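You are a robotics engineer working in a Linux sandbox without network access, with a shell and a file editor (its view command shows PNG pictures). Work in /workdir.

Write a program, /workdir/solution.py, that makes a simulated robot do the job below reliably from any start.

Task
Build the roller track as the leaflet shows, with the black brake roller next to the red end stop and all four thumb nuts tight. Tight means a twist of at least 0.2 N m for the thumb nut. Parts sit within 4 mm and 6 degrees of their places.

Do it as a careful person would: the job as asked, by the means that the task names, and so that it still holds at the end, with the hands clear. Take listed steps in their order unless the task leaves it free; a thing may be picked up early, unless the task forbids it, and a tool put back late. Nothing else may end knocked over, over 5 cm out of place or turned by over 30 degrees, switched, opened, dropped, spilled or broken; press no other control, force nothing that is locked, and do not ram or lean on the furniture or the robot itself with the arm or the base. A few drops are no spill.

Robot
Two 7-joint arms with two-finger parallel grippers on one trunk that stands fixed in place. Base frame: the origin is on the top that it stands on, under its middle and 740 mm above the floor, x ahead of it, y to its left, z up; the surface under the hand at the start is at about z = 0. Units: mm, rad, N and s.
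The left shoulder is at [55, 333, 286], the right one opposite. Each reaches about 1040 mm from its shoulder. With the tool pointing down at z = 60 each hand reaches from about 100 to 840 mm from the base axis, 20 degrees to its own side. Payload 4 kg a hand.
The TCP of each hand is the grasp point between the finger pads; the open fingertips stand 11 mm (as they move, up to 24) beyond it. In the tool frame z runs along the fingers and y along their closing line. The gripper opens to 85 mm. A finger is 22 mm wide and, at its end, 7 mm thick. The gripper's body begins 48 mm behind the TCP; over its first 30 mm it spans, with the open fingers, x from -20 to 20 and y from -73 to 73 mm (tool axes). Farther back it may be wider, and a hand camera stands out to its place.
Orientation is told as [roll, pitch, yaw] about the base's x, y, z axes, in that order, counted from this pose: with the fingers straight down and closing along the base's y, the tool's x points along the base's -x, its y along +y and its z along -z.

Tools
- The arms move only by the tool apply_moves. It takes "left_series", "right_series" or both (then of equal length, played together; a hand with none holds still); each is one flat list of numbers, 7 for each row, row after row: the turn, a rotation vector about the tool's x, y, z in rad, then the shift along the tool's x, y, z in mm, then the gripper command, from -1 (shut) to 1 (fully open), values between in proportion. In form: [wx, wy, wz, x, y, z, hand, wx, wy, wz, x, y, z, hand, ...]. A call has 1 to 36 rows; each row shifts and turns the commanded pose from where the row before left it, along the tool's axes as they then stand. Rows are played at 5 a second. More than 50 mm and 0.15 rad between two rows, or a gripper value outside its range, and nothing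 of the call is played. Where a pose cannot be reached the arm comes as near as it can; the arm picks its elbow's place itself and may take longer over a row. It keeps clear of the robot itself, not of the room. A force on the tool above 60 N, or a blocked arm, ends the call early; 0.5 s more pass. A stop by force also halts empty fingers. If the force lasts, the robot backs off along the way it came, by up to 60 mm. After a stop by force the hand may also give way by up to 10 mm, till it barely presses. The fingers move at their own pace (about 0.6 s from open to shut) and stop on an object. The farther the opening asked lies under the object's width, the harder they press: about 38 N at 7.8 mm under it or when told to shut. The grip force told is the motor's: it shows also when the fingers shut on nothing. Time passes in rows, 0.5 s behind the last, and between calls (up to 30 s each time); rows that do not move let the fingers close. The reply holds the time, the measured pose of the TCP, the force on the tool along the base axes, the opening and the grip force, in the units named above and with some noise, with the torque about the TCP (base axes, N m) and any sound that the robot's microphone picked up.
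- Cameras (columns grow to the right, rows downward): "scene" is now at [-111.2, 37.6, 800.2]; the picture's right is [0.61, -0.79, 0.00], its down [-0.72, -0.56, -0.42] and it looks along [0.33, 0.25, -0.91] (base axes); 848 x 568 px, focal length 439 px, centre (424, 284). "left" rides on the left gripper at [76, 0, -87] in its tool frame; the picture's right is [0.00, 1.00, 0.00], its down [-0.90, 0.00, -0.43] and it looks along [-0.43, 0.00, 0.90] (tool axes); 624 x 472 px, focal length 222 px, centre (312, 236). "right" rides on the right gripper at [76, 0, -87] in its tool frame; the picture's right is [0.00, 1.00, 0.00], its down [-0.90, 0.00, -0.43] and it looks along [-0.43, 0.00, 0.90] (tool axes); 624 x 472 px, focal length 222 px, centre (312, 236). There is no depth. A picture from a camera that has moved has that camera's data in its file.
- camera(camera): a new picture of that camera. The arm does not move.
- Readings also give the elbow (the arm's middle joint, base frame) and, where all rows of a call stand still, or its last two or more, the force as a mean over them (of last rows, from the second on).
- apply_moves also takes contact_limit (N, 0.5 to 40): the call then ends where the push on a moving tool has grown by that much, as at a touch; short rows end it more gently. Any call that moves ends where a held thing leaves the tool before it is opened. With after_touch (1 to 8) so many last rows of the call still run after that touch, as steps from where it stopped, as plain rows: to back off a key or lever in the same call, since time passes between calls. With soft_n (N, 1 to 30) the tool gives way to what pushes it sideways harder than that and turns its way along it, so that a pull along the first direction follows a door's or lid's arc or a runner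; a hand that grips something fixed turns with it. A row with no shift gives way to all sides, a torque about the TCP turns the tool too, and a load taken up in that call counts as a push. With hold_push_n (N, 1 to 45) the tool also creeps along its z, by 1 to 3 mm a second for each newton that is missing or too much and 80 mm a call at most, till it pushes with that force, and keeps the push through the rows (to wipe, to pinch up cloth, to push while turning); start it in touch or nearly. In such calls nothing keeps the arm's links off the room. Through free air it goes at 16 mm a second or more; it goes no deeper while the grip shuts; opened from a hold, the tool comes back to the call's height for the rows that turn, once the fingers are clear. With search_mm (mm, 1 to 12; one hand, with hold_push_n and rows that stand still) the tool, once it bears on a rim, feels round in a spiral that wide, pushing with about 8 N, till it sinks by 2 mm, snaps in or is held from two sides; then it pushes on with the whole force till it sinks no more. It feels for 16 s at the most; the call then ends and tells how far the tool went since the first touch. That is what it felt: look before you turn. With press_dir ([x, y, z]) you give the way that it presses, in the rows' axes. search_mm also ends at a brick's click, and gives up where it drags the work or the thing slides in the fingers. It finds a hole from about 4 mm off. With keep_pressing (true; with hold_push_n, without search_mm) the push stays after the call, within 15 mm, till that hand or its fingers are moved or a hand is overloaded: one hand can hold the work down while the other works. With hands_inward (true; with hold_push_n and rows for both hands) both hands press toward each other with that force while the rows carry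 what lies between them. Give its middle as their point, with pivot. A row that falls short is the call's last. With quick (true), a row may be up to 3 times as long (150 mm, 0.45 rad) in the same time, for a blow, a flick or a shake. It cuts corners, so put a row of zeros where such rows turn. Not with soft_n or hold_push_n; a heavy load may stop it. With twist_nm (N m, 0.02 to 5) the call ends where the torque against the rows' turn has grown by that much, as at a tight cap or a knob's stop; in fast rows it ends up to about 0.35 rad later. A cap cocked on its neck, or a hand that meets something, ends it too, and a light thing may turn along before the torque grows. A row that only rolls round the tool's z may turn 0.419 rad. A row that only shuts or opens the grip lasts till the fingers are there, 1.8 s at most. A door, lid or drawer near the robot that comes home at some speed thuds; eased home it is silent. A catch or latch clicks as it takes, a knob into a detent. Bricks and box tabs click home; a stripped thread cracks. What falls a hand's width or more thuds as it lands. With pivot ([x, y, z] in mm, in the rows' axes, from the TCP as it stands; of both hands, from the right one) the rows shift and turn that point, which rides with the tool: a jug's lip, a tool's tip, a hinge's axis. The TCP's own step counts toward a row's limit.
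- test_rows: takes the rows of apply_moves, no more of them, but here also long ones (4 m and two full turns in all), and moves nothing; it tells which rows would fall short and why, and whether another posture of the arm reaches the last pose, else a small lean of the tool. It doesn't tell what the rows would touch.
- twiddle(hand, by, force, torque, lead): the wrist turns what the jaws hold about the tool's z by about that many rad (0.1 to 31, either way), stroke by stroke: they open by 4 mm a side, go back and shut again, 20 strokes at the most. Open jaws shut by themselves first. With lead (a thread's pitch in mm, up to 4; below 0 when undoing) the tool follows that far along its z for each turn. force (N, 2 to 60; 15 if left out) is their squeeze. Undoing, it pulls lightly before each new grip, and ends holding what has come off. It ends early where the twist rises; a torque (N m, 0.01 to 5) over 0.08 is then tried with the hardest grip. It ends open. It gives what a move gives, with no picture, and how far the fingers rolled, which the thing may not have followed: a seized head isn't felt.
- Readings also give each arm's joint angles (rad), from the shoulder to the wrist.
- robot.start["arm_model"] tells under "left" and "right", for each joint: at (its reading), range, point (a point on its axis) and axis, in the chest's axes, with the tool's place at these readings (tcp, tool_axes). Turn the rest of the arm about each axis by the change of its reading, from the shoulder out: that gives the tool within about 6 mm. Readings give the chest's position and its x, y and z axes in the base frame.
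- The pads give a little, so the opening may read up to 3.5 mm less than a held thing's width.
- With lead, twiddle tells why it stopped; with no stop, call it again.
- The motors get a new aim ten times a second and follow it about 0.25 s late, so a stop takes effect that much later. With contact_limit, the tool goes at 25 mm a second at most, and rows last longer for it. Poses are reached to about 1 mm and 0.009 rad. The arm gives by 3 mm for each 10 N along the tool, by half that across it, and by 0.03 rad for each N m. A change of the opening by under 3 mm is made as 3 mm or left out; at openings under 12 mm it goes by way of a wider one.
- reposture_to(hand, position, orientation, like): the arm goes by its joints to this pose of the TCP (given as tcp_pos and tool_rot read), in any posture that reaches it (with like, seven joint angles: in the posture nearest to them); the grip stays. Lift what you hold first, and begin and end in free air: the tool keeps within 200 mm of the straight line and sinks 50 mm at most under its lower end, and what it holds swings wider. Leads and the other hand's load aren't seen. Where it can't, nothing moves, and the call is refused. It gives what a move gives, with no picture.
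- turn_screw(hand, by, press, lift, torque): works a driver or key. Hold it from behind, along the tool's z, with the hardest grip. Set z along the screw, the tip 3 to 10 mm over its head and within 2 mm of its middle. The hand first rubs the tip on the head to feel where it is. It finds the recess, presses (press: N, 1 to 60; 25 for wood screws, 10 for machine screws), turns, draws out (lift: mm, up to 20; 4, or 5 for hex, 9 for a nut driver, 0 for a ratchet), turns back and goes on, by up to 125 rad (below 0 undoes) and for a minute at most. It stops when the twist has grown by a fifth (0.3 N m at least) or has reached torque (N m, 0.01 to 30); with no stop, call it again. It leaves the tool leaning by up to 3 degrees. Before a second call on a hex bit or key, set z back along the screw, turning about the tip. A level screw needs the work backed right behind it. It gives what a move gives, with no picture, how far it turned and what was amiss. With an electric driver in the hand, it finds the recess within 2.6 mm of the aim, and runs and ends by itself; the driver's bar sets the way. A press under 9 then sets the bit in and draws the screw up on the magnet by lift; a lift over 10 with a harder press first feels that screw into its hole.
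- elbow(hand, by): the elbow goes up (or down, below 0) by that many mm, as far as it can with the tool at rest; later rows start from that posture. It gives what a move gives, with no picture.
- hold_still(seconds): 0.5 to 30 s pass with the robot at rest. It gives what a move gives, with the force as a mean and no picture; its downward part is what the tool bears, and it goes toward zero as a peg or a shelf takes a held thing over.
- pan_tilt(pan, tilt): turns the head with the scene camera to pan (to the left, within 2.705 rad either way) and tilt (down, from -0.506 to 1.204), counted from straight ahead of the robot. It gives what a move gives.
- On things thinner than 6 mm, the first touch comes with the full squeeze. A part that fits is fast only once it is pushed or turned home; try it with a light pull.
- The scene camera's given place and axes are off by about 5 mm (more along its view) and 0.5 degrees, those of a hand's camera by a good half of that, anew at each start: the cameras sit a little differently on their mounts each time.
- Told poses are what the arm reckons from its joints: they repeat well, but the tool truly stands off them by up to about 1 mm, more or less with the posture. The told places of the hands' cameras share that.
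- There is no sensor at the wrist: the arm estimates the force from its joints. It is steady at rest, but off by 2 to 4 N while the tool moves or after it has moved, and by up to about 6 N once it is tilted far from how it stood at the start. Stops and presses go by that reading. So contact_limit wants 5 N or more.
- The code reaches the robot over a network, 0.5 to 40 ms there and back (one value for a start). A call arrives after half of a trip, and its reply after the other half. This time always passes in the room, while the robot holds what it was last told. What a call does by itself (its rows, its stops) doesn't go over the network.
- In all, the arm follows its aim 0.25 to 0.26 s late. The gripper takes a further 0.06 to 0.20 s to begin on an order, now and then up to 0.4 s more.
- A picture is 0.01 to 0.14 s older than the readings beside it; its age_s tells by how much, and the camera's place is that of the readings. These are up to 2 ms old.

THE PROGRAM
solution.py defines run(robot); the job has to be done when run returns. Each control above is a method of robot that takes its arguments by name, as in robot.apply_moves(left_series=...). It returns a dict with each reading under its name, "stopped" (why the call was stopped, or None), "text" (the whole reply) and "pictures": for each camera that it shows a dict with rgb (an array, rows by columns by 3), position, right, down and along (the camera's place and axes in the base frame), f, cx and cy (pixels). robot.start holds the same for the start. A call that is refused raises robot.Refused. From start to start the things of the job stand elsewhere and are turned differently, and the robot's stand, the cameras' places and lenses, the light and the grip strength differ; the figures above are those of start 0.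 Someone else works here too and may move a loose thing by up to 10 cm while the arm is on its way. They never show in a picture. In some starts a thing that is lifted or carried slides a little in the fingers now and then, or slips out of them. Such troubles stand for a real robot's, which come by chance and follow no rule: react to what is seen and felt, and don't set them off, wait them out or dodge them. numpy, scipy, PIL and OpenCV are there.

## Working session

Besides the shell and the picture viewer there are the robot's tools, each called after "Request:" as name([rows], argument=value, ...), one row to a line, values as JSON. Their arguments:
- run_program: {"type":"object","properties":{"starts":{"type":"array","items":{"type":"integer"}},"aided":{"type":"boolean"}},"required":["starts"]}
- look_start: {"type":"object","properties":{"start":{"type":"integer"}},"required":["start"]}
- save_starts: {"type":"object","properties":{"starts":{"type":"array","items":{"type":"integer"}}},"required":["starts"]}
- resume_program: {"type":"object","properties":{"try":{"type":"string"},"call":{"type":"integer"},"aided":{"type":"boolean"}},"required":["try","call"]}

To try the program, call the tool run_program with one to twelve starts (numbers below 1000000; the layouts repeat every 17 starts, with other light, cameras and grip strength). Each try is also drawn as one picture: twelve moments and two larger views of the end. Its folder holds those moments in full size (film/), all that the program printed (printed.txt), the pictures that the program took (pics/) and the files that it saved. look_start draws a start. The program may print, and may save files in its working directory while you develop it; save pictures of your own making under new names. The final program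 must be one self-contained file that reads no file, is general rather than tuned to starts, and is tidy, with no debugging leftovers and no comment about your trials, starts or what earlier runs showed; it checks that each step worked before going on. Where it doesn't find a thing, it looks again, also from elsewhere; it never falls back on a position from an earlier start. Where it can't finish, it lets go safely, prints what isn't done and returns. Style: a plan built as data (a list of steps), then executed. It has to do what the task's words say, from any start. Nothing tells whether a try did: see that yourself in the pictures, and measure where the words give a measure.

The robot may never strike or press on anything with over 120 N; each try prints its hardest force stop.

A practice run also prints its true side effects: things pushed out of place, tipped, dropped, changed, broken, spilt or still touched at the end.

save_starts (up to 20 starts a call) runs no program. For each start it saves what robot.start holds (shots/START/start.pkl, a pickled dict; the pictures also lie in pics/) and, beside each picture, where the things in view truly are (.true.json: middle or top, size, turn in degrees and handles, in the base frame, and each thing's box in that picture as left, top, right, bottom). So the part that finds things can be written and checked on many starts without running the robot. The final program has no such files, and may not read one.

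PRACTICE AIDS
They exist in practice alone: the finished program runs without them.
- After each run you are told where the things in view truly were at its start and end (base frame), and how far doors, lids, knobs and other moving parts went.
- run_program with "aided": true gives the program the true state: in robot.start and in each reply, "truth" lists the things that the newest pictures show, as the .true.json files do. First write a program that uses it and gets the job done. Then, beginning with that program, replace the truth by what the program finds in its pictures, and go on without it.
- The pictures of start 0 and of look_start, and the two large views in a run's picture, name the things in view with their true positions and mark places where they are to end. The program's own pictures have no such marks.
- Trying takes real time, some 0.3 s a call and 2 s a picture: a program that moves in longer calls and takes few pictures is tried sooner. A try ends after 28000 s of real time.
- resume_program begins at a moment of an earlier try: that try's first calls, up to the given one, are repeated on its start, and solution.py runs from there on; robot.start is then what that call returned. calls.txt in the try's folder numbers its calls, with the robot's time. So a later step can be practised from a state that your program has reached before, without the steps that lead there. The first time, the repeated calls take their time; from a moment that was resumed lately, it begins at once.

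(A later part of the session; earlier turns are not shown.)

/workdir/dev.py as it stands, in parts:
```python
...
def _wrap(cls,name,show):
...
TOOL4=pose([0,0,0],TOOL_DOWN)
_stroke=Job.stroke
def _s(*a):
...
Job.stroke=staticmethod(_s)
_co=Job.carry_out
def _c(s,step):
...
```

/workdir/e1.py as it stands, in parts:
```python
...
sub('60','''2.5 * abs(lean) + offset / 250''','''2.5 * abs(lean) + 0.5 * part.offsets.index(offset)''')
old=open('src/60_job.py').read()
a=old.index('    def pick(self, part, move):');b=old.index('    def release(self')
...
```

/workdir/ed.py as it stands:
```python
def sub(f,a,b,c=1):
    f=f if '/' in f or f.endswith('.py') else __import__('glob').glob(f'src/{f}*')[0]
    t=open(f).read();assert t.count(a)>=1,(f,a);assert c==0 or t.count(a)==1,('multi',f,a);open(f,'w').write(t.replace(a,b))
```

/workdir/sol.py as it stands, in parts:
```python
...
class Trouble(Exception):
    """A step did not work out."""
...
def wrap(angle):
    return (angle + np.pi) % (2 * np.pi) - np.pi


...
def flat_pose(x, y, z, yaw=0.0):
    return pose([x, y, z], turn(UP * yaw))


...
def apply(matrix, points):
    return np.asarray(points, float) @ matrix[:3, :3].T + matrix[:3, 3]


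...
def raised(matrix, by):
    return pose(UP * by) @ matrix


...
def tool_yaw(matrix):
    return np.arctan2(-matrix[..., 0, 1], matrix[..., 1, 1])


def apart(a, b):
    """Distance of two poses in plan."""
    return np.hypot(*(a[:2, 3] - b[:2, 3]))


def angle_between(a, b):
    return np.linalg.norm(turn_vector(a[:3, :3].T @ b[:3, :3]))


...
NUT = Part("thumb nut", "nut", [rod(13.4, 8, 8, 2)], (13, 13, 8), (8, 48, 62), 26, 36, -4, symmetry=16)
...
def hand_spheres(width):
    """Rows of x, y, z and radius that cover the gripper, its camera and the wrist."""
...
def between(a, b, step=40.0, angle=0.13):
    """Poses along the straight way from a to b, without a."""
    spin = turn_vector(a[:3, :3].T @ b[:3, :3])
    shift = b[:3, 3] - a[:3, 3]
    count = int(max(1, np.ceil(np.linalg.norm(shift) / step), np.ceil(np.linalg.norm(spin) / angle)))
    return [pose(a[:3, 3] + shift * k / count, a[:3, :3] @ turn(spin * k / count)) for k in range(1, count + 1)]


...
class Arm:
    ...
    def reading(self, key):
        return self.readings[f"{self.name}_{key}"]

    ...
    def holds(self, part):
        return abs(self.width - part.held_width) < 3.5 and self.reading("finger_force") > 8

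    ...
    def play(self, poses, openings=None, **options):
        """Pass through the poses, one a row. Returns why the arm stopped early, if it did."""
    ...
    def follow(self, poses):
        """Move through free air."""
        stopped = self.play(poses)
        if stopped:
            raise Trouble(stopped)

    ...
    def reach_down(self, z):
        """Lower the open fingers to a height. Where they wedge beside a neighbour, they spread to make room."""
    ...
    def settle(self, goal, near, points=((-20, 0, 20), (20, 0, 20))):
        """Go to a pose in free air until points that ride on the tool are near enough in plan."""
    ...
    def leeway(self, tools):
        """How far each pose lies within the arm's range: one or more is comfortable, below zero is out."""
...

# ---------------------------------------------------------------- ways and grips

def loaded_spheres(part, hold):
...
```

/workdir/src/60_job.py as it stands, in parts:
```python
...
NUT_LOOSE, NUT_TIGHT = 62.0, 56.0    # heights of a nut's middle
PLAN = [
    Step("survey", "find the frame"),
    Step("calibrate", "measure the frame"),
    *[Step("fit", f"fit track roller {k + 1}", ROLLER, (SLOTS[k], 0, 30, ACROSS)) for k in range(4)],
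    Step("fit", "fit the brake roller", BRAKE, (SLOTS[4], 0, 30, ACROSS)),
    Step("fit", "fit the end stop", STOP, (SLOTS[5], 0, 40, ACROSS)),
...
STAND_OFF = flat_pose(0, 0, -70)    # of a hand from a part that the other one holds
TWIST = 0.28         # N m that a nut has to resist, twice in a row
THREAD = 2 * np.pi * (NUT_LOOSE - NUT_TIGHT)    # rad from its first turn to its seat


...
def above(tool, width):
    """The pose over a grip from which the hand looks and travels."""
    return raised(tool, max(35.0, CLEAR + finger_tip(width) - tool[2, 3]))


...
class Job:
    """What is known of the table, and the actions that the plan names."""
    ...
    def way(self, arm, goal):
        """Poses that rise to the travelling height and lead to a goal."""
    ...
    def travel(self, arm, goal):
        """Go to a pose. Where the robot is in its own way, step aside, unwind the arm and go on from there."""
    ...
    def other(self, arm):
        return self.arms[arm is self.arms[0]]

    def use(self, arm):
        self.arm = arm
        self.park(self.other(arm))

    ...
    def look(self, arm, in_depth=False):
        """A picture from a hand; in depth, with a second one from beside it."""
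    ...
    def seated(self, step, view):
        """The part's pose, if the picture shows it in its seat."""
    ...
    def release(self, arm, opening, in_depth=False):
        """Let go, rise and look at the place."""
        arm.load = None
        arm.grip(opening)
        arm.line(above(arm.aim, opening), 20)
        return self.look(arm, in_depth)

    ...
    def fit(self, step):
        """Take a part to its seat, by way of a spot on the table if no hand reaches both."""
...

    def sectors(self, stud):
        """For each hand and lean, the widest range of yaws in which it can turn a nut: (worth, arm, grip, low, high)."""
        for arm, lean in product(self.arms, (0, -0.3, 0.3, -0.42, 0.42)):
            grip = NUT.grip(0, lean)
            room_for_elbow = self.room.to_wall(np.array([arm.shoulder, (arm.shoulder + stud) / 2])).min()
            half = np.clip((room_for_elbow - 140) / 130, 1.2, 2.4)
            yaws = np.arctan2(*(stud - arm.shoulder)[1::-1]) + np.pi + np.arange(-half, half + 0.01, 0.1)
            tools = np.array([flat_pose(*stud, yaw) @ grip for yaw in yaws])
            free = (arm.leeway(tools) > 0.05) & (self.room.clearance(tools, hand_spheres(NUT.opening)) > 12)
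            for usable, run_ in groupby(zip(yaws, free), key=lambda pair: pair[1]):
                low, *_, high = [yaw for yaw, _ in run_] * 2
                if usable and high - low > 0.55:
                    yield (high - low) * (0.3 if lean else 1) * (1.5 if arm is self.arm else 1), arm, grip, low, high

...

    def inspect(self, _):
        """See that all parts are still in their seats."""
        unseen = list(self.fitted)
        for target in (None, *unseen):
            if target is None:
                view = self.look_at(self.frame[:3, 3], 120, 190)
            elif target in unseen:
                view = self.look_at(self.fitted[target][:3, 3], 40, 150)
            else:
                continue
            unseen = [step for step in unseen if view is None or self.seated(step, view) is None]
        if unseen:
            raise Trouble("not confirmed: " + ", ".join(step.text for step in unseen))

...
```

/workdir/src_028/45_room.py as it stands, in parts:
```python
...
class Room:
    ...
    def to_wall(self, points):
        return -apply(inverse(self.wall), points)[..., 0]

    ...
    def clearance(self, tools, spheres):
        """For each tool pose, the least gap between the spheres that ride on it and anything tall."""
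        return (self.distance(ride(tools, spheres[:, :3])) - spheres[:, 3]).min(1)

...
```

```bash
cd /workdir && cp -r src src_032 && python3 - <<'EOF'
import re
from ed import sub
t=open('src/60_job.py').read()
a=t.index('    def sectors(self, stud):');b=t.index('    def inspect(self, _):')
t=t[:a]+'''    def wrenches(self, stud):
        """For each hand and lean, the ranges of yaws in which it can turn a nut."""
        for arm, lean in product(self.arms, (0, -0.3, 0.3, -0.42, 0.42)):
            grip = NUT.grip(0, lean)
            room_for_elbow = self.room.to_wall(np.array([arm.shoulder, (arm.shoulder + stud) / 2])).min()
            half = np.clip((room_for_elbow - 140) / 130, 1.2, 2.4)
            yaws = np.arctan2(*(stud - arm.shoulder)[1::-1]) + np.pi + np.arange(-half, half + 0.01, 0.1)
            tools = np.array([flat_pose(*stud, yaw) @ grip for yaw in yaws])
            free = (arm.leeway(tools) > 0.05) & (self.room.clearance(tools, hand_spheres(NUT.opening)) > 12)
            for usable, pairs in groupby(zip(yaws, free), key=lambda pair: pair[1]):
                low, *_, high = [yaw for yaw, _ in pairs] * 2
                if usable and high - low > 0.55:
                    yield Wrench(arm, stud, lean, low, high)

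    def tighten(self, step):
        """Run a nut down and on past its seat, until the pads slip and the wrist feels it resist."""
        wrench = max(self.wrenches(apply(self.frame, [*step.seat[:2], NUT_TIGHT + 0.5])), default=None,
                     key=lambda way: way.span * (0.3 if way.lean else 1) * (1.5 if way.arm is self.arm else 1))
        if wrench is None:
            raise Trouble("no hand can turn this nut")
        arm = wrench.arm
        self.use(arm)
        arm.opening = NUT.opening
        over = above(wrench.tool(wrench.yaw), NUT.opening)
        if apart(arm.aim, over) > 8 or angle_between(arm.aim, over) > 0.1:
            self.travel(arm, over)
            self.look(arm)
        nut = self.seated(step, self.views[0])
        if nut is None:
            fitting = next(other for other in PLAN if other.seat == step.seat)
            self.fitted.pop(fitting, None)
            self.turned[step.seat] = 0.0
            self.fit(fitting)
            raise Trouble("the nut had left its stud")
        wrench.put_on(nut)
        for _ in range(4):    # the thread may take only after some turns
            goal = max(THREAD + OVERRUN, self.turned[step.seat] + 2 * np.pi)
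            while self.turned[step.seat] < goal:
                self.turned[step.seat] += wrench.turn(goal + 0.3 - self.turned[step.seat])
            tight = wrench.meets_resistance()
            if tight:
                break
        wrench.turn(1.5)    # a stop by twist eases back a little, so a plain stroke comes last
        if self.seated(step, self.release(arm, NUT.opening)) is None or not tight:
            raise Trouble("the nut is not tight")

'''+t[b:]
t=t.replace('''TWIST = 0.28         # N m that a nut has to resist, twice in a row
THREAD = 2 * np.pi * (NUT_LOOSE - NUT_TIGHT)    # rad from its first turn to its seat
''','''THREAD = 2 * np.pi * (NUT_LOOSE - NUT_TIGHT)    # rad from a nut's first turn to its seat
OVERRUN = 3.0        # rad that the fingers turn beyond that; they slip once the nut is tight
''')
open('src/60_job.py','w').write(t)
sub('50','''# ---------------------------------------------------------------- ways and grips
''','''class Wrench:
    """A hand that turns a nut clockwise, stroke by stroke, within a range of yaws."""

    def __init__(self, arm, centre, lean, low, high):
        self.arm, self.centre, self.lean = arm, centre, lean
        self.low, self.span, self.middle = low, high - low, (low + high) / 2
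        self.yaw = np.clip(self.middle + wrap(tool_yaw(arm.aim) - self.middle), low, high)

    def tool(self, yaw):
        return flat_pose(*self.centre, yaw) @ NUT.grip(0, self.lean)

    def roll(self, start, end, fast=True):
        step = 0.4 if fast and not self.lean else 0.14
        return [self.tool(yaw) for yaw in np.linspace(start, end, int(abs(end - start) / step) + 2)]

    def put_on(self, nut):
        self.centre = np.array([*nut[:2, 3], self.centre[2]])
        self.arm.settle(raised(self.tool(self.yaw), 24), 1.0)
        self.arm.reach_down(self.tool(self.yaw)[2, 3])

    def take_hold(self, angle):
        """Open, turn back far enough for a stroke of up to that angle, and shut. Returns where the stroke ends."""
        arm, angle = self.arm, min(angle, self.span)
        start = self.yaw if self.yaw - self.low > min(angle, 1.5) else self.middle + angle / 2
        back = self.roll(self.yaw, start)
        arm.opening = NUT.opening
        arm.follow([arm.aim] + between(arm.aim, back[0]) + back[1:])
        arm.aim = arm.tool    # letting go shifts the hand a little, so each grip starts from the measured pose
        onto = between(arm.aim, back[-1])
        stopped = arm.play(onto + onto[-1:], [NUT.opening] * len(onto) + [0])
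        if stopped or not arm.holds(NUT):
            raise Trouble(stopped or "the fingers did not get the nut")
        arm.opening, self.yaw = 0, start
        return max(self.low, start - angle)

    def turn(self, angle):
        """One stroke of up to that angle. Returns how far the fingers went."""
        end = self.take_hold(angle)
        self.arm.follow(self.roll(self.yaw, end)[1:])
        angle, self.yaw = self.yaw - end, end
        return angle

    def meets_resistance(self):
        """Whether the nut resists with nearly all the twist that the pads can give. The wrist errs, so strokes vote."""
        stops = misses = 0
        while stops < 3 and misses < 2:
            end = self.take_hold(1.2)
            twist = max(0.2, 0.05 + 0.009 * self.arm.reading("finger_force"))
            stopped = self.arm.play(self.roll(self.yaw, end, fast=False)[1:], twist_nm=twist)
            if stopped and "torque grew" not in stopped:
                raise Trouble(stopped)
            self.yaw = end + wrap(tool_yaw(self.arm.tool) - end)
            stops, misses = stops + bool(stopped), misses + (not stopped)
        return misses < 2


# ---------------------------------------------------------------- ways and grips
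''')
t=open('dev.py').read()
a=t.index('_stroke=Job.stroke');b=t.index('_co=Job.carry_out')
t=t[:a]+'''_wrap(Wrench,'turn',lambda s,r,a:f'stroke {r:.1f} lean {s.lean}')
_wrap(Wrench,'meets_resistance',lambda s,r:f'{r}')
'''+t[b:]
open('dev.py','w').write(t)
EOF
grep -n "sectors\|stroke" mock.py x*.py | head; cat src/30_search.py src/45_room.py
```

```text
mock.py:50:                stud=apply(J.frame,[*st.seat[:2],56.5]);_,a,g,lo,hi=max(J.sectors(stud),key=lambda x:x[0]);o.append(f'[{a.name[0]}{hi-lo:.1f}'+(f'{-np.arcsin(g[0,2]):+.1f}' if g[2,2]>-.999 else '')+']');J.use(a);J.travel(a,above(flat_pose(*stud,lo)@g,36))
x4.py:3:    _,arm,grip,low,high=max(job.sectors(stud),key=lambda s:s[0]);log(low,high)
# ---------------------------------------------------------------- coarse search in plan

class Window:
    """A rectangle of the table, cut into cells; rows are x and columns y."""

    def __init__(self, x, y, half_x, half_y, cell=4.0):
        self.cell = cell
        self.xs, self.ys = np.arange(x - half_x, x + half_x, cell), np.arange(y - half_y, y + half_y, cell)
        self.points = grid(self.xs, self.ys, [0]).reshape(len(self.xs), len(self.ys), 3)

    def show(self, view, image, z):
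        """The image as seen from above on the level z."""
        return view.sample(image * view.free, view.project(self.points + UP * z))

    def values(self, cells, points):
        index = np.round((points[..., :2] - self.points[0, 0, :2]) / self.cell).astype(int)
        return cells[np.clip(index[..., 0], 0, len(self.xs) - 1), np.clip(index[..., 1], 0, len(self.ys) - 1)]

    def inside(self, placed, half_x, half_y):
        local = np.abs(apply(inverse(placed), self.points))
        return (local[..., 0] < half_x) & (local[..., 1] < half_y)

    def pale(self, views, z):
        """One where the views show something pale, minus one where they show the mat."""
        seen = sum(self.show(view, np.ones(view.shape, np.float32), z) for view in views)
        return sum(self.show(view, view.metal - view.mat, z) for view in views) / np.maximum(seen, 1)

    def best_places(self, cells, pattern, yaws, count=1, spacing=30.0):
        """Slide and turn a pattern, a list of (points, weight), over a map. Returns (score, pose) pairs."""
        reach = int(max(np.hypot(*points[:, :2].T).max() for points, _ in pattern) / self.cell) + 2
        best = np.full(cells.shape, -9.0, np.float32)
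        best_yaw = np.zeros_like(best)
        for yaw in yaws:
            kernel = np.zeros((2 * reach + 1,) * 2, np.float32)
            for points, weight in pattern:
                index = np.round(apply(flat_pose(0, 0, 0, yaw), points)[:, :2] / self.cell).astype(int) + reach
                np.add.at(kernel, tuple(index.T), weight / len(points))
            score = cv2.filter2D(cells, -1, kernel, borderType=cv2.BORDER_CONSTANT)
            best_yaw[score > best] = yaw
            best = np.maximum(best, score)
        places = []
        for _ in range(count):
            i, j = np.unravel_index(best.argmax(), best.shape)
            places.append((float(best[i, j]), flat_pose(self.xs[i], self.ys[j], 0, float(best_yaw[i, j]))))
            best[self.inside(places[-1][1], *np.broadcast_to(spacing, 2))] = -9
        return places


TABLE = Window(350, 100, 550, 1000)


def search_frame(views):
    along = np.arange(-165, 166, 3)
    bars = grid(along, (-75, -69, -63, 63, 69, 75), [0])
    beside = np.vstack([grid(along, (-96, -90, 90, 96), [0]), grid(along[14:-14], (-44, -38, 38, 44), [0]),
                        grid((-190, -184, 184, 190), np.arange(-78, 79, 3), [0])])
    pattern = [(bars, 0.5), (beside, -0.5)]
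    return TABLE.best_places(TABLE.pale(views, BAR_TOP), pattern, np.radians(np.arange(0, 180, 2)))[0]


def search_leaflets(views, window, frame, back, count):
    """The middles of the lower edges of leaflets; their x points into them. back: bearing of the wall."""
    along = np.arange(-205, 206, 4)
    pattern = [(grid((4, 10, 16, 30), along, [0]), 0.4), (grid((-16, -10, -4), along, [0]), -0.4),
               (grid((4, 10), (-202, -196, -190, 190, 196, 202), [0]), 0.1),
               (grid((0, 6), (-232, -226, -220, 220, 226, 232), [0]), -0.1)]
    pale = window.pale(views, 0) * ~window.inside(frame, 180, 88)
    return window.best_places(pale, pattern, back + np.radians(np.arange(-30, 31, 2)), count, (400, 300))


def search_nuts(view):
    """Likely places of nuts as (score, pose): they show as a brass spot within a grey ring."""
    _, _, stats, centres = cv2.connectedComponentsWithStats((view.brass * view.free > 0.4).astype(np.uint8))
    tops = view.on_level(centres[1:][stats[1:, cv2.CC_STAT_AREA] >= 4], 2 * NUT.half[2])
    grey = view.nut * view.free
    places = [(view.values(grey, top + rod(10.5, 0, 0, 2)).mean(), flat_pose(*top[:2], NUT.half[2])) for top in tops]
    return sorted(places, key=lambda place: -place[0])[:8]


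def search_fallen_nuts(view, level):
    """Likely places of nuts in any position as (score, pose): grey patches of the right size on the mat."""
    patches = (np.maximum(view.dark, view.brass) * view.free > 0.5).astype(np.uint8)
    _, _, stats, centres = cv2.connectedComponentsWithStats(cv2.morphologyEx(patches, cv2.MORPH_OPEN, np.ones((3, 3))))
    middles = view.on_level(centres[1:], level)
    scale = view.focal / apply(inverse(view.camera), middles)[:, 2]
    areas, spans = stats[1:, cv2.CC_STAT_AREA] / scale ** 2, stats[1:, 2:4].max(1) / scale
    return [(view.values(view.mat, middle + rod(25, 0, 0, 2)).mean(), pose(middle))
            for middle in middles[(areas > 250) & (areas < 1100) & (spans < 48)]]


def search_part(view, part, window, allowed):
    """Likely places of a long part as (score, pose), the best first. allowed: the cells where it may lie."""
    level = part.levels[0]
    colour = window.show(view, view.colour(part.colour), level)
    cells = np.where(allowed, colour / np.maximum(colour + window.show(view, view.mat, level), 0.8), 0)
    length, width, _ = part.half
    along, across = np.arange(-length + 4, length - 3, 2.0), np.linspace(-0.6, 0.6, 5) * width
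    ends = np.outer((-1, 1), length + np.array([14, 19])).ravel()
    sides = np.outer((-1, 1), width + np.array([6] if part in ROLLERS else [13, 17])).ravel()
    pattern = [(grid(along, across, [0]), 1.0), (grid(ends, across, [0]), -0.4), (grid(along, sides, [0]), -0.6)]
    yaws = np.arange(0, np.pi, min(0.1, 6 / length))
    places = window.best_places(cells.astype(np.float32), pattern, yaws, 8, (1.6 * length, width + 10))
    return [(score, raised(place, level)) for score, place in places]


# ---------------------------------------------------------------- what stands in the way

class Room:
    """Tall things that hands and loads keep clear of, and the cells where the mat is bare."""

    def __init__(self, shoulders):
        self.posts = np.array([[*shoulder[:2], 52.0] for shoulder in shoulders] + [[10.0, 0.0, 55.0]])
        self.leaflets = []
        self.wall = None
        self.bare = np.zeros(TABLE.points.shape[:2], np.float32)

    def note(self, view):
        """Mat that a view shows is bare; right under a hand's camera, what is not mat is taken."""
        mat = TABLE.show(view, view.mat, 0)
        if view.tool is not None:
            eye = view.camera[:3, 3]
            below = np.linalg.norm(TABLE.points[..., :2] - eye[:2], axis=2) < 0.75 * eye[2]
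            self.bare[below & (TABLE.show(view, np.ones(view.shape, np.float32), 0) > 0.99)] = 0
        self.bare = np.maximum(self.bare, mat)

    def find_wall(self, frame):
        """The wall runs along the frame, at the far edge of the mat."""
        back = heading(frame) + np.pi / 2
        if np.cos(back) < 0:
            back = wrap(back + np.pi)
        depth = apply(inverse(flat_pose(0, 0, 0, back)), TABLE.points[self.bare > 0.8])[:, 0]
        self.wall = flat_pose(0, 0, 0, back) @ flat_pose(np.percentile(depth, 99.7), 0, 0)

    def to_wall(self, points):
        return -apply(inverse(self.wall), points)[..., 0]

    def distance(self, points):
        gaps = [self.to_wall(points)]
        gaps += [np.hypot(points[..., 0] - x, points[..., 1] - y) - radius for x, y, radius in self.posts]
        for leaflet in self.leaflets:
            x, y, z = np.moveaxis(apply(inverse(leaflet), points), -1, 0)
            section = np.maximum(0.342 * z + 0.94 * (np.abs(x - 96) - 96), z - 265)
            beside = np.abs(y) - 210
            gaps.append(np.where((section > 0) & (beside > 0), np.hypot(section, beside), np.maximum(section, beside)))
        return np.min(gaps, 0)

    def clearance(self, tools, spheres):
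        """For each tool pose, the least gap between the spheres that ride on it and anything tall."""
        return (self.distance(ride(tools, spheres[:, :3])) - spheres[:, 3]).min(1)

    def is_bare(self, points):
        return TABLE.values(self.bare, points) > 0.4

    def overhang(self, tool):
        """How much of a leaning hand's body would be low over something."""
        spheres = hand_spheres(40)
        centres = apply(tool, spheres[:, :3])
        low = centres[(centres[:, 2] - spheres[:, 3] < 85) & (spheres[:, 2] < -70)]
        return (~self.is_bare(low[:, None] + rod(35, 0, 0, 2)[:32:4])).sum() / 8
```

```bash
cd /workdir && wc -l src/*.py && cat src/50_arm.py
```

```text
   98 src/10_base.py
  154 src/15_shapes.py
  128 src/20_view.py
  105 src/30_search.py
  184 src/40_fit.py
   56 src/45_room.py
  313 src/50_arm.py
  727 src/60_job.py
 1765 total
# ---------------------------------------------------------------- arms

def between(a, b, step=40.0, angle=0.13):
    """Poses along the straight way from a to b, without a."""
    spin = turn_vector(a[:3, :3].T @ b[:3, :3])
    shift = b[:3, 3] - a[:3, 3]
    count = int(max(1, np.ceil(np.linalg.norm(shift) / step), np.ceil(np.linalg.norm(spin) / angle)))
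    return [pose(a[:3, 3] + shift * k / count, a[:3, :3] @ turn(spin * k / count)) for k in range(1, count + 1)]


def row_count(a, b):
    """How many rows lead from one polar place to another; see Arm.polar."""
    radius, bearing, z, spin, roll, pitch = np.moveaxis(b - a, -1, 0)
    shift = np.sqrt(radius ** 2 + (bearing * np.maximum(a[..., 0], b[..., 0])) ** 2 + z ** 2)
    return np.maximum(shift / 45, np.sqrt((bearing + spin) ** 2 + roll ** 2 + pitch ** 2) / 0.135)


def polar_line(a, b, density=1.0):
    return np.linspace(a, b, int(np.ceil(row_count(a, b) * density + 1e-6)) + 1)[1:]


class Arm:
    """One arm: its commanded pose, its readings and its camera."""

    def __init__(self, robot, name, readings):
        self.robot, self.name, self.readings = robot, name, readings
        self.side = 1 if name == "left" else -1
        axis = np.array([*robot.start["arm_model"][name]["point"][0][:2], 0.0])
        self.shoulder = axis + robot.start["chest position"]
        self.aim, self.opening, self.mount = self.tool, 85.0, MOUNT
        self.first_view = View(robot.start["pictures"][name], self.reading("tcp_pos"), self.width)
        self.load = None      # (part, its pose in the tool's axes)
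        self.parked = False

    def reading(self, key):
        return self.readings[f"{self.name}_{key}"]

    @property
    def tool(self):
        rotation = Rotation.from_euler("xyz", self.reading("tool_rot")).as_matrix()
        return pose(self.reading("tcp_pos"), rotation @ TOOL_DOWN)

    @property
    def width(self):
        return self.reading("width")

    @property
    def spheres(self):
        if self.load is None:
            return hand_spheres(self.opening)
        return loaded_spheres(*self.load)

    def holds(self, part):
        return abs(self.width - part.held_width) < 3.5 and self.reading("finger_force") > 8

    def series(self, poses, start, openings=None):
        rows = []
        for goal, opening in zip(poses, openings or [self.opening] * len(poses)):
            step = inverse(start) @ goal
            rows += [*turn_vector(step[:3, :3]), *step[:3, 3], np.clip(opening / 42.5 - 1, -1, 1)]
            start = goal
        return {f"{self.name}_series": [float(value) for value in rows]}

    def play(self, poses, openings=None, **options):
        """Pass through the poses, one a row. Returns why the arm stopped early, if it did."""
        for first in range(0, len(poses), 36):
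            rows = slice(first, first + 36)
            series = self.series(poses[rows], self.aim, openings and openings[rows])
            self.readings.update(self.robot.apply_moves(**series, **options))
            self.aim, last = self.tool, poses[rows][-1]
            if self.readings["stopped"]:
                return self.readings["stopped"]
            if "out of reach" in self.readings["text"]:
                if np.linalg.norm((self.aim - last)[:3, 3]) > 15 or angle_between(self.aim, last) > 0.1:
                    return "out of reach"
            elif "hold_push_n" not in options:
                self.aim = last
        return None

    def follow(self, poses):
        """Move through free air."""
        stopped = self.play(poses)
        if stopped:
            raise Trouble(stopped)

    def line(self, goal, step=30.0):
        self.follow(between(self.aim, goal, step))

    def ease(self, goal):
        """Move gently, until the hand meets something."""
        return self.play(between(self.aim, goal, 5.0), contact_limit=12)

    def lower(self, z):
        return self.ease(raised(self.aim, z - self.tool[2, 3]))

    def is_caught(self):
        """Pull the load up gently, to feel whether something holds it."""
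        return bool(self.ease(raised(self.aim, 12)))

    def sink(self, z):
        """Lower the load to a height; where it meets a rim, press and feel round for the way in."""
        self.lower(z - 2)
        for search in ({}, {"search_mm": 4}):
            if self.tool[2, 3] > z + 3 and self.holds(self.load[0]):
                self.press([self.aim] * 4, **search)

    def press(self, poses, **options):
        self.play(poses, hold_push_n=8, press_dir=(-self.aim[2, :3]).tolist(), **options)

    def jiggle(self):
        """Press a long load down and sway it a little, so that neither end stays hung up."""
        sways = [(0, 0), (2, 0), (0, 0.012), (-2, 0), (0, -0.012), (0, 0)]
        self.press([self.aim @ flat_pose(0, shift, 0, yaw) for shift, yaw in sways for _ in range(2)])

    def reach_down(self, z):
        """Lower the open fingers to a height. Where they wedge beside a neighbour, they spread to make room."""
        for _ in range(3):
            self.lower(z)
            if self.tool[2, 3] < z + 3:
                return
            self.play([self.aim] * 2, [self.opening + 6, self.opening])
        raise Trouble("the fingers came down on something")

    def grip(self, opening):
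        self.opening = opening
        self.play([self.aim])

    def settle(self, goal, near, points=((-20, 0, 20), (20, 0, 20))):
        """Go to a pose in free air until points that ride on the tool are near enough in plan."""
        self.line(goal)
        for attempt in range(7):
            off = np.linalg.norm((apply(self.tool, points) - apply(goal, points))[:, :2], axis=1).max()
            if off < near * (1 + attempt / 6):
                return
            target = self.aim @ inverse(self.tool) @ goal    # the joints only answer to steps of some size
            self.follow(between(self.aim, target @ nudge([0, 0, -3, 0.015, 0.015, 0.025])) + [target] * 2)
        if off > 3:
            raise Trouble("the hand did not come to its place")

    def look(self):
        picture = self.robot.camera(camera=self.name)["pictures"][self.name]
        return View(picture, self.reading("tcp_pos"), self.width, self.mount)

    def sees(self, tools, points):
        """For each tool pose, the share of the points that the hand's camera would show."""
        view = self.first_view
        local = ride(np.linalg.inv(tools @ self.mount), points)
        return view.sample(view.free, view.project(local, np.eye(4))).mean(1)

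    # Around its shoulder the hand is placed by radius, bearing, height, yaw from the bearing, and two tilts.
    def polar(self, tools):
        x, y = (tools[:, :2, 3] - self.shoulder[:2]).T
        bearing, yaw = np.arctan2(y, x), tool_yaw(tools)
        tilt = turn_vector(Rotation.from_rotvec(np.outer(-yaw, UP)).as_matrix() @ tools[:, :3, :3] @ TOOL_DOWN)
        return np.column_stack([np.hypot(x, y), bearing, tools[:, 2, 3], (yaw - bearing) % (2 * np.pi), tilt[:, :2]])

    def polar_now(self):
        place = self.polar(self.aim[None])[0]
        by_wrist = np.pi - self.side * self.reading("joint angles")[6]
        place[3] = by_wrist + wrap(place[3] - by_wrist)
        return place

    def from_polar(self, places):
        radius, bearing, z, spin, roll, pitch = np.asarray(places, float).T
        rotation = Rotation.from_rotvec(np.outer(bearing + spin, UP)) \
            * Rotation.from_rotvec(np.column_stack([roll, pitch, 0 * z]))
        tools = np.tile(np.eye(4), (len(z), 1, 1))
        tools[:, :3, :3] = rotation.as_matrix() @ TOOL_DOWN
        tools[:, :2, 3] = self.shoulder[:2] + np.column_stack([np.cos(bearing), np.sin(bearing)]) * radius[:, None]
        tools[:, 2, 3] = z
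        return tools

    def unwind(self):
        """Bring the joints back to their usual posture, high over the table."""
        self.play(between(self.aim, raised(self.aim, max(0, 380 - self.aim[2, 3]))))
        bearing = self.polar_now()[1]
        tool = self.from_polar([[380, bearing, 400, np.pi, 0, 0]])[0]
        self.readings.update(self.robot.reposture_to(
            hand=self.name, position=tool[:3, 3].tolist(), orientation=[0.0, 0.0, float(tool_yaw(tool))],
            like=[float(-self.side * bearing), 0.3, 0.0, 1.3, 0.0, 1.5, 0.0]))
        self.aim = self.tool

    def leeway(self, tools):
        """How far each pose lies within the arm's range: one or more is comfortable, below zero is out."""
        wrist = tools[:, :3, 3] - WRIST * tools[:, :3, 2] - self.shoulder
        to_other_arm = np.hypot(wrist[:, 0], wrist[:, 1] + 2 * self.shoulder[1])
        reach, bearing = np.linalg.norm(wrist, axis=1), np.arctan2(wrist[:, 1], wrist[:, 0])
        spin = (tool_yaw(tools) - bearing) % (2 * np.pi)
        upright = np.arctan2(np.hypot(*wrist[:, :2].T), wrist[:, 2]) - np.arccos(np.minimum(
            (UPPER_ARM ** 2 + reach ** 2 - FOREARM ** 2) / (2 * UPPER_ARM * reach), 1))
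        return np.min([np.maximum(upright / 0.2, 0.1), (reach - 256) / 60, (724 - reach) / 60,
                       (np.hypot(*wrist[:, :2].T) - 160) / 60, (to_other_arm - 175) / 70,
                       (np.pi - 0.2 - np.abs(spin - np.pi)) / 0.6, (2.7 - np.abs(bearing)) / 0.3], 0)

    def can_pass(self, poses, later=False):
        """Ask the robot whether the hand can go through these poses; later, the other arm will be elsewhere."""
        places = np.vstack([self.polar_now(), self.polar(np.array(poses))])
        way = np.vstack([polar_line(a, b, 0.3) for a, b in zip(places, places[1:])])[:36]
        try:
            text = self.robot.test_rows(**self.series(self.from_polar(way), self.aim))["text"]
        except self.robot.Refused:
            return True
        return "fall short" not in text or later and "the other arm" in text


class Wrench:
    """A hand that turns a nut clockwise, stroke by stroke, within a range of yaws."""

    def __init__(self, arm, centre, lean, low, high):
        self.arm, self.centre, self.lean = arm, centre, lean
        self.low, self.span, self.middle = low, high - low, (low + high) / 2
        self.yaw = np.clip(self.middle + wrap(tool_yaw(arm.aim) - self.middle), low, high)

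    def tool(self, yaw):
        return flat_pose(*self.centre, yaw) @ NUT.grip(0, self.lean)

    def roll(self, start, end, fast=True):
        step = 0.4 if fast and not self.lean else 0.14
        return [self.tool(yaw) for yaw in np.linspace(start, end, int(abs(end - start) / step) + 2)]

    def put_on(self, nut):
        self.centre = np.array([*nut[:2, 3], self.centre[2]])
        self.arm.settle(raised(self.tool(self.yaw), 24), 1.0)
        self.arm.reach_down(self.tool(self.yaw)[2, 3])

    def take_hold(self, angle):
        """Open, turn back far enough for a stroke of up to that angle, and shut. Returns where the stroke ends."""
        arm, angle = self.arm, min(angle, self.span)
        start = self.yaw if self.yaw - self.low > min(angle, 1.5) else self.middle + angle / 2
        back = self.roll(self.yaw, start)
        arm.opening = NUT.opening
        arm.follow([arm.aim] + between(arm.aim, back[0]) + back[1:])
        arm.aim = arm.tool    # letting go shifts the hand a little, so each grip starts from the measured pose
        onto = between(arm.aim, back[-1])
        stopped = arm.play(onto + onto[-1:], [NUT.opening] * len(onto) + [0])
        if stopped or not arm.holds(NUT):
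            raise Trouble(stopped or "the fingers did not get the nut")
        arm.opening, self.yaw = 0, start
        return max(self.low, start - angle)

    def turn(self, angle):
        """One stroke of up to that angle. Returns how far the fingers went."""
        end = self.take_hold(angle)
        self.arm.follow(self.roll(self.yaw, end)[1:])
        angle, self.yaw = self.yaw - end, end
        return angle

    def meets_resistance(self):
        """Whether the nut resists with nearly all the twist that the pads can give. The wrist errs, so strokes vote."""
        stops = misses = 0
        while stops < 3 and misses < 2:
            end = self.take_hold(1.2)
            twist = max(0.2, 0.05 + 0.009 * self.arm.reading("finger_force"))
            stopped = self.arm.play(self.roll(self.yaw, end, fast=False)[1:], twist_nm=twist)
            if stopped and "torque grew" not in stopped:
                raise Trouble(stopped)
            self.yaw = end + wrap(tool_yaw(self.arm.tool) - end)
            stops, misses = stops + bool(stopped), misses + (not stopped)
        return misses < 2


# ---------------------------------------------------------------- ways and grips

def loaded_spheres(part, hold):
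    return np.vstack([hand_spheres(part.held_width), np.column_stack([apply(hold, part.spheres[:, :3]), part.spheres[:, 3]])])


def effort(arm, room, tools, spheres):
    """Cost of each pose: zero where it is easy, infinite where it is out of reach or touches something tall."""
    leeway, gap = arm.leeway(tools), room.clearance(tools, spheres)
    body = spheres[spheres[:, 2] < -70]
    gap[(ride(tools, body[:, :3])[..., 2] - body[:, 3]).min(1) < 12] = 0    # it would come too near the table
    cost = ramp(leeway, 1, 0) ** 2 + 2 * ramp(gap, 40, 0) ** 2
    return np.where((leeway > 0) & (gap > 4), cost, np.inf)


def route(arm, room, start, goal):
    """Poses along a short, low way between two polar places that keeps clear of everything tall."""
    ends, spheres = np.array([start, goal]), arm.spheres
    gaps, leeway = room.clearance(arm.from_polar(ends), spheres), arm.leeway(arm.from_polar(ends)).min()

    def allowed(places):
        tools = arm.from_polar(places)
        needed = np.minimum((gaps + 6 * row_count(places[:, None], ends)).min(1), 30) - 2
        return (room.clearance(tools, spheres) > needed) & (arm.leeway(tools) > min(leeway, 0) - 0.05)

    random = np.random.default_rng(0)
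    for count in (0, 80, 400):
        vias = start + random.random((count, 6)) * (goal - start)
        vias += random.normal(size=(count, 6)) * [80, 0.25, 0, 0.6, 0, 0]
        vias[::3, 0] = random.uniform(165, 300, len(vias[::3]))
        vias[:, 2] += random.exponential(count / 4, count) * (random.random(count) < 0.5)
        vias = vias[(np.abs(vias[:, 3] - np.pi) < np.pi) & (vias[:, 2] < 430)]
        nodes = np.vstack([ends, vias[allowed(vias)]]) if count else ends
        costs = row_count(nodes[:, None], nodes) + 1.5 + (nodes[:, None, 2] + nodes[:, 2] - ends[:, 2].sum()).clip(0) / 60
        clear = set()
        for _ in range(4 * count + 1):
            lengths, after = dijkstra(costs, indices=1, return_predecessors=True)
            if np.isinf(lengths[0]):
                break
            legs = [(0, after[0])]
            while legs[-1][1] != 1:
                legs.append((legs[-1][1], after[legs[-1][1]]))
            for i, j in set(legs) - clear:
                if allowed(polar_line(nodes[i], nodes[j], 2)).all():
                    clear.add((i, j))
                else:
                    costs[i, j] = costs[j, i] = np.inf
            if clear.issuperset(legs):
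                return list(arm.from_polar(np.vstack([polar_line(nodes[i], nodes[j]) for i, j in legs])))
    raise Trouble("no clear way for the arm")
```

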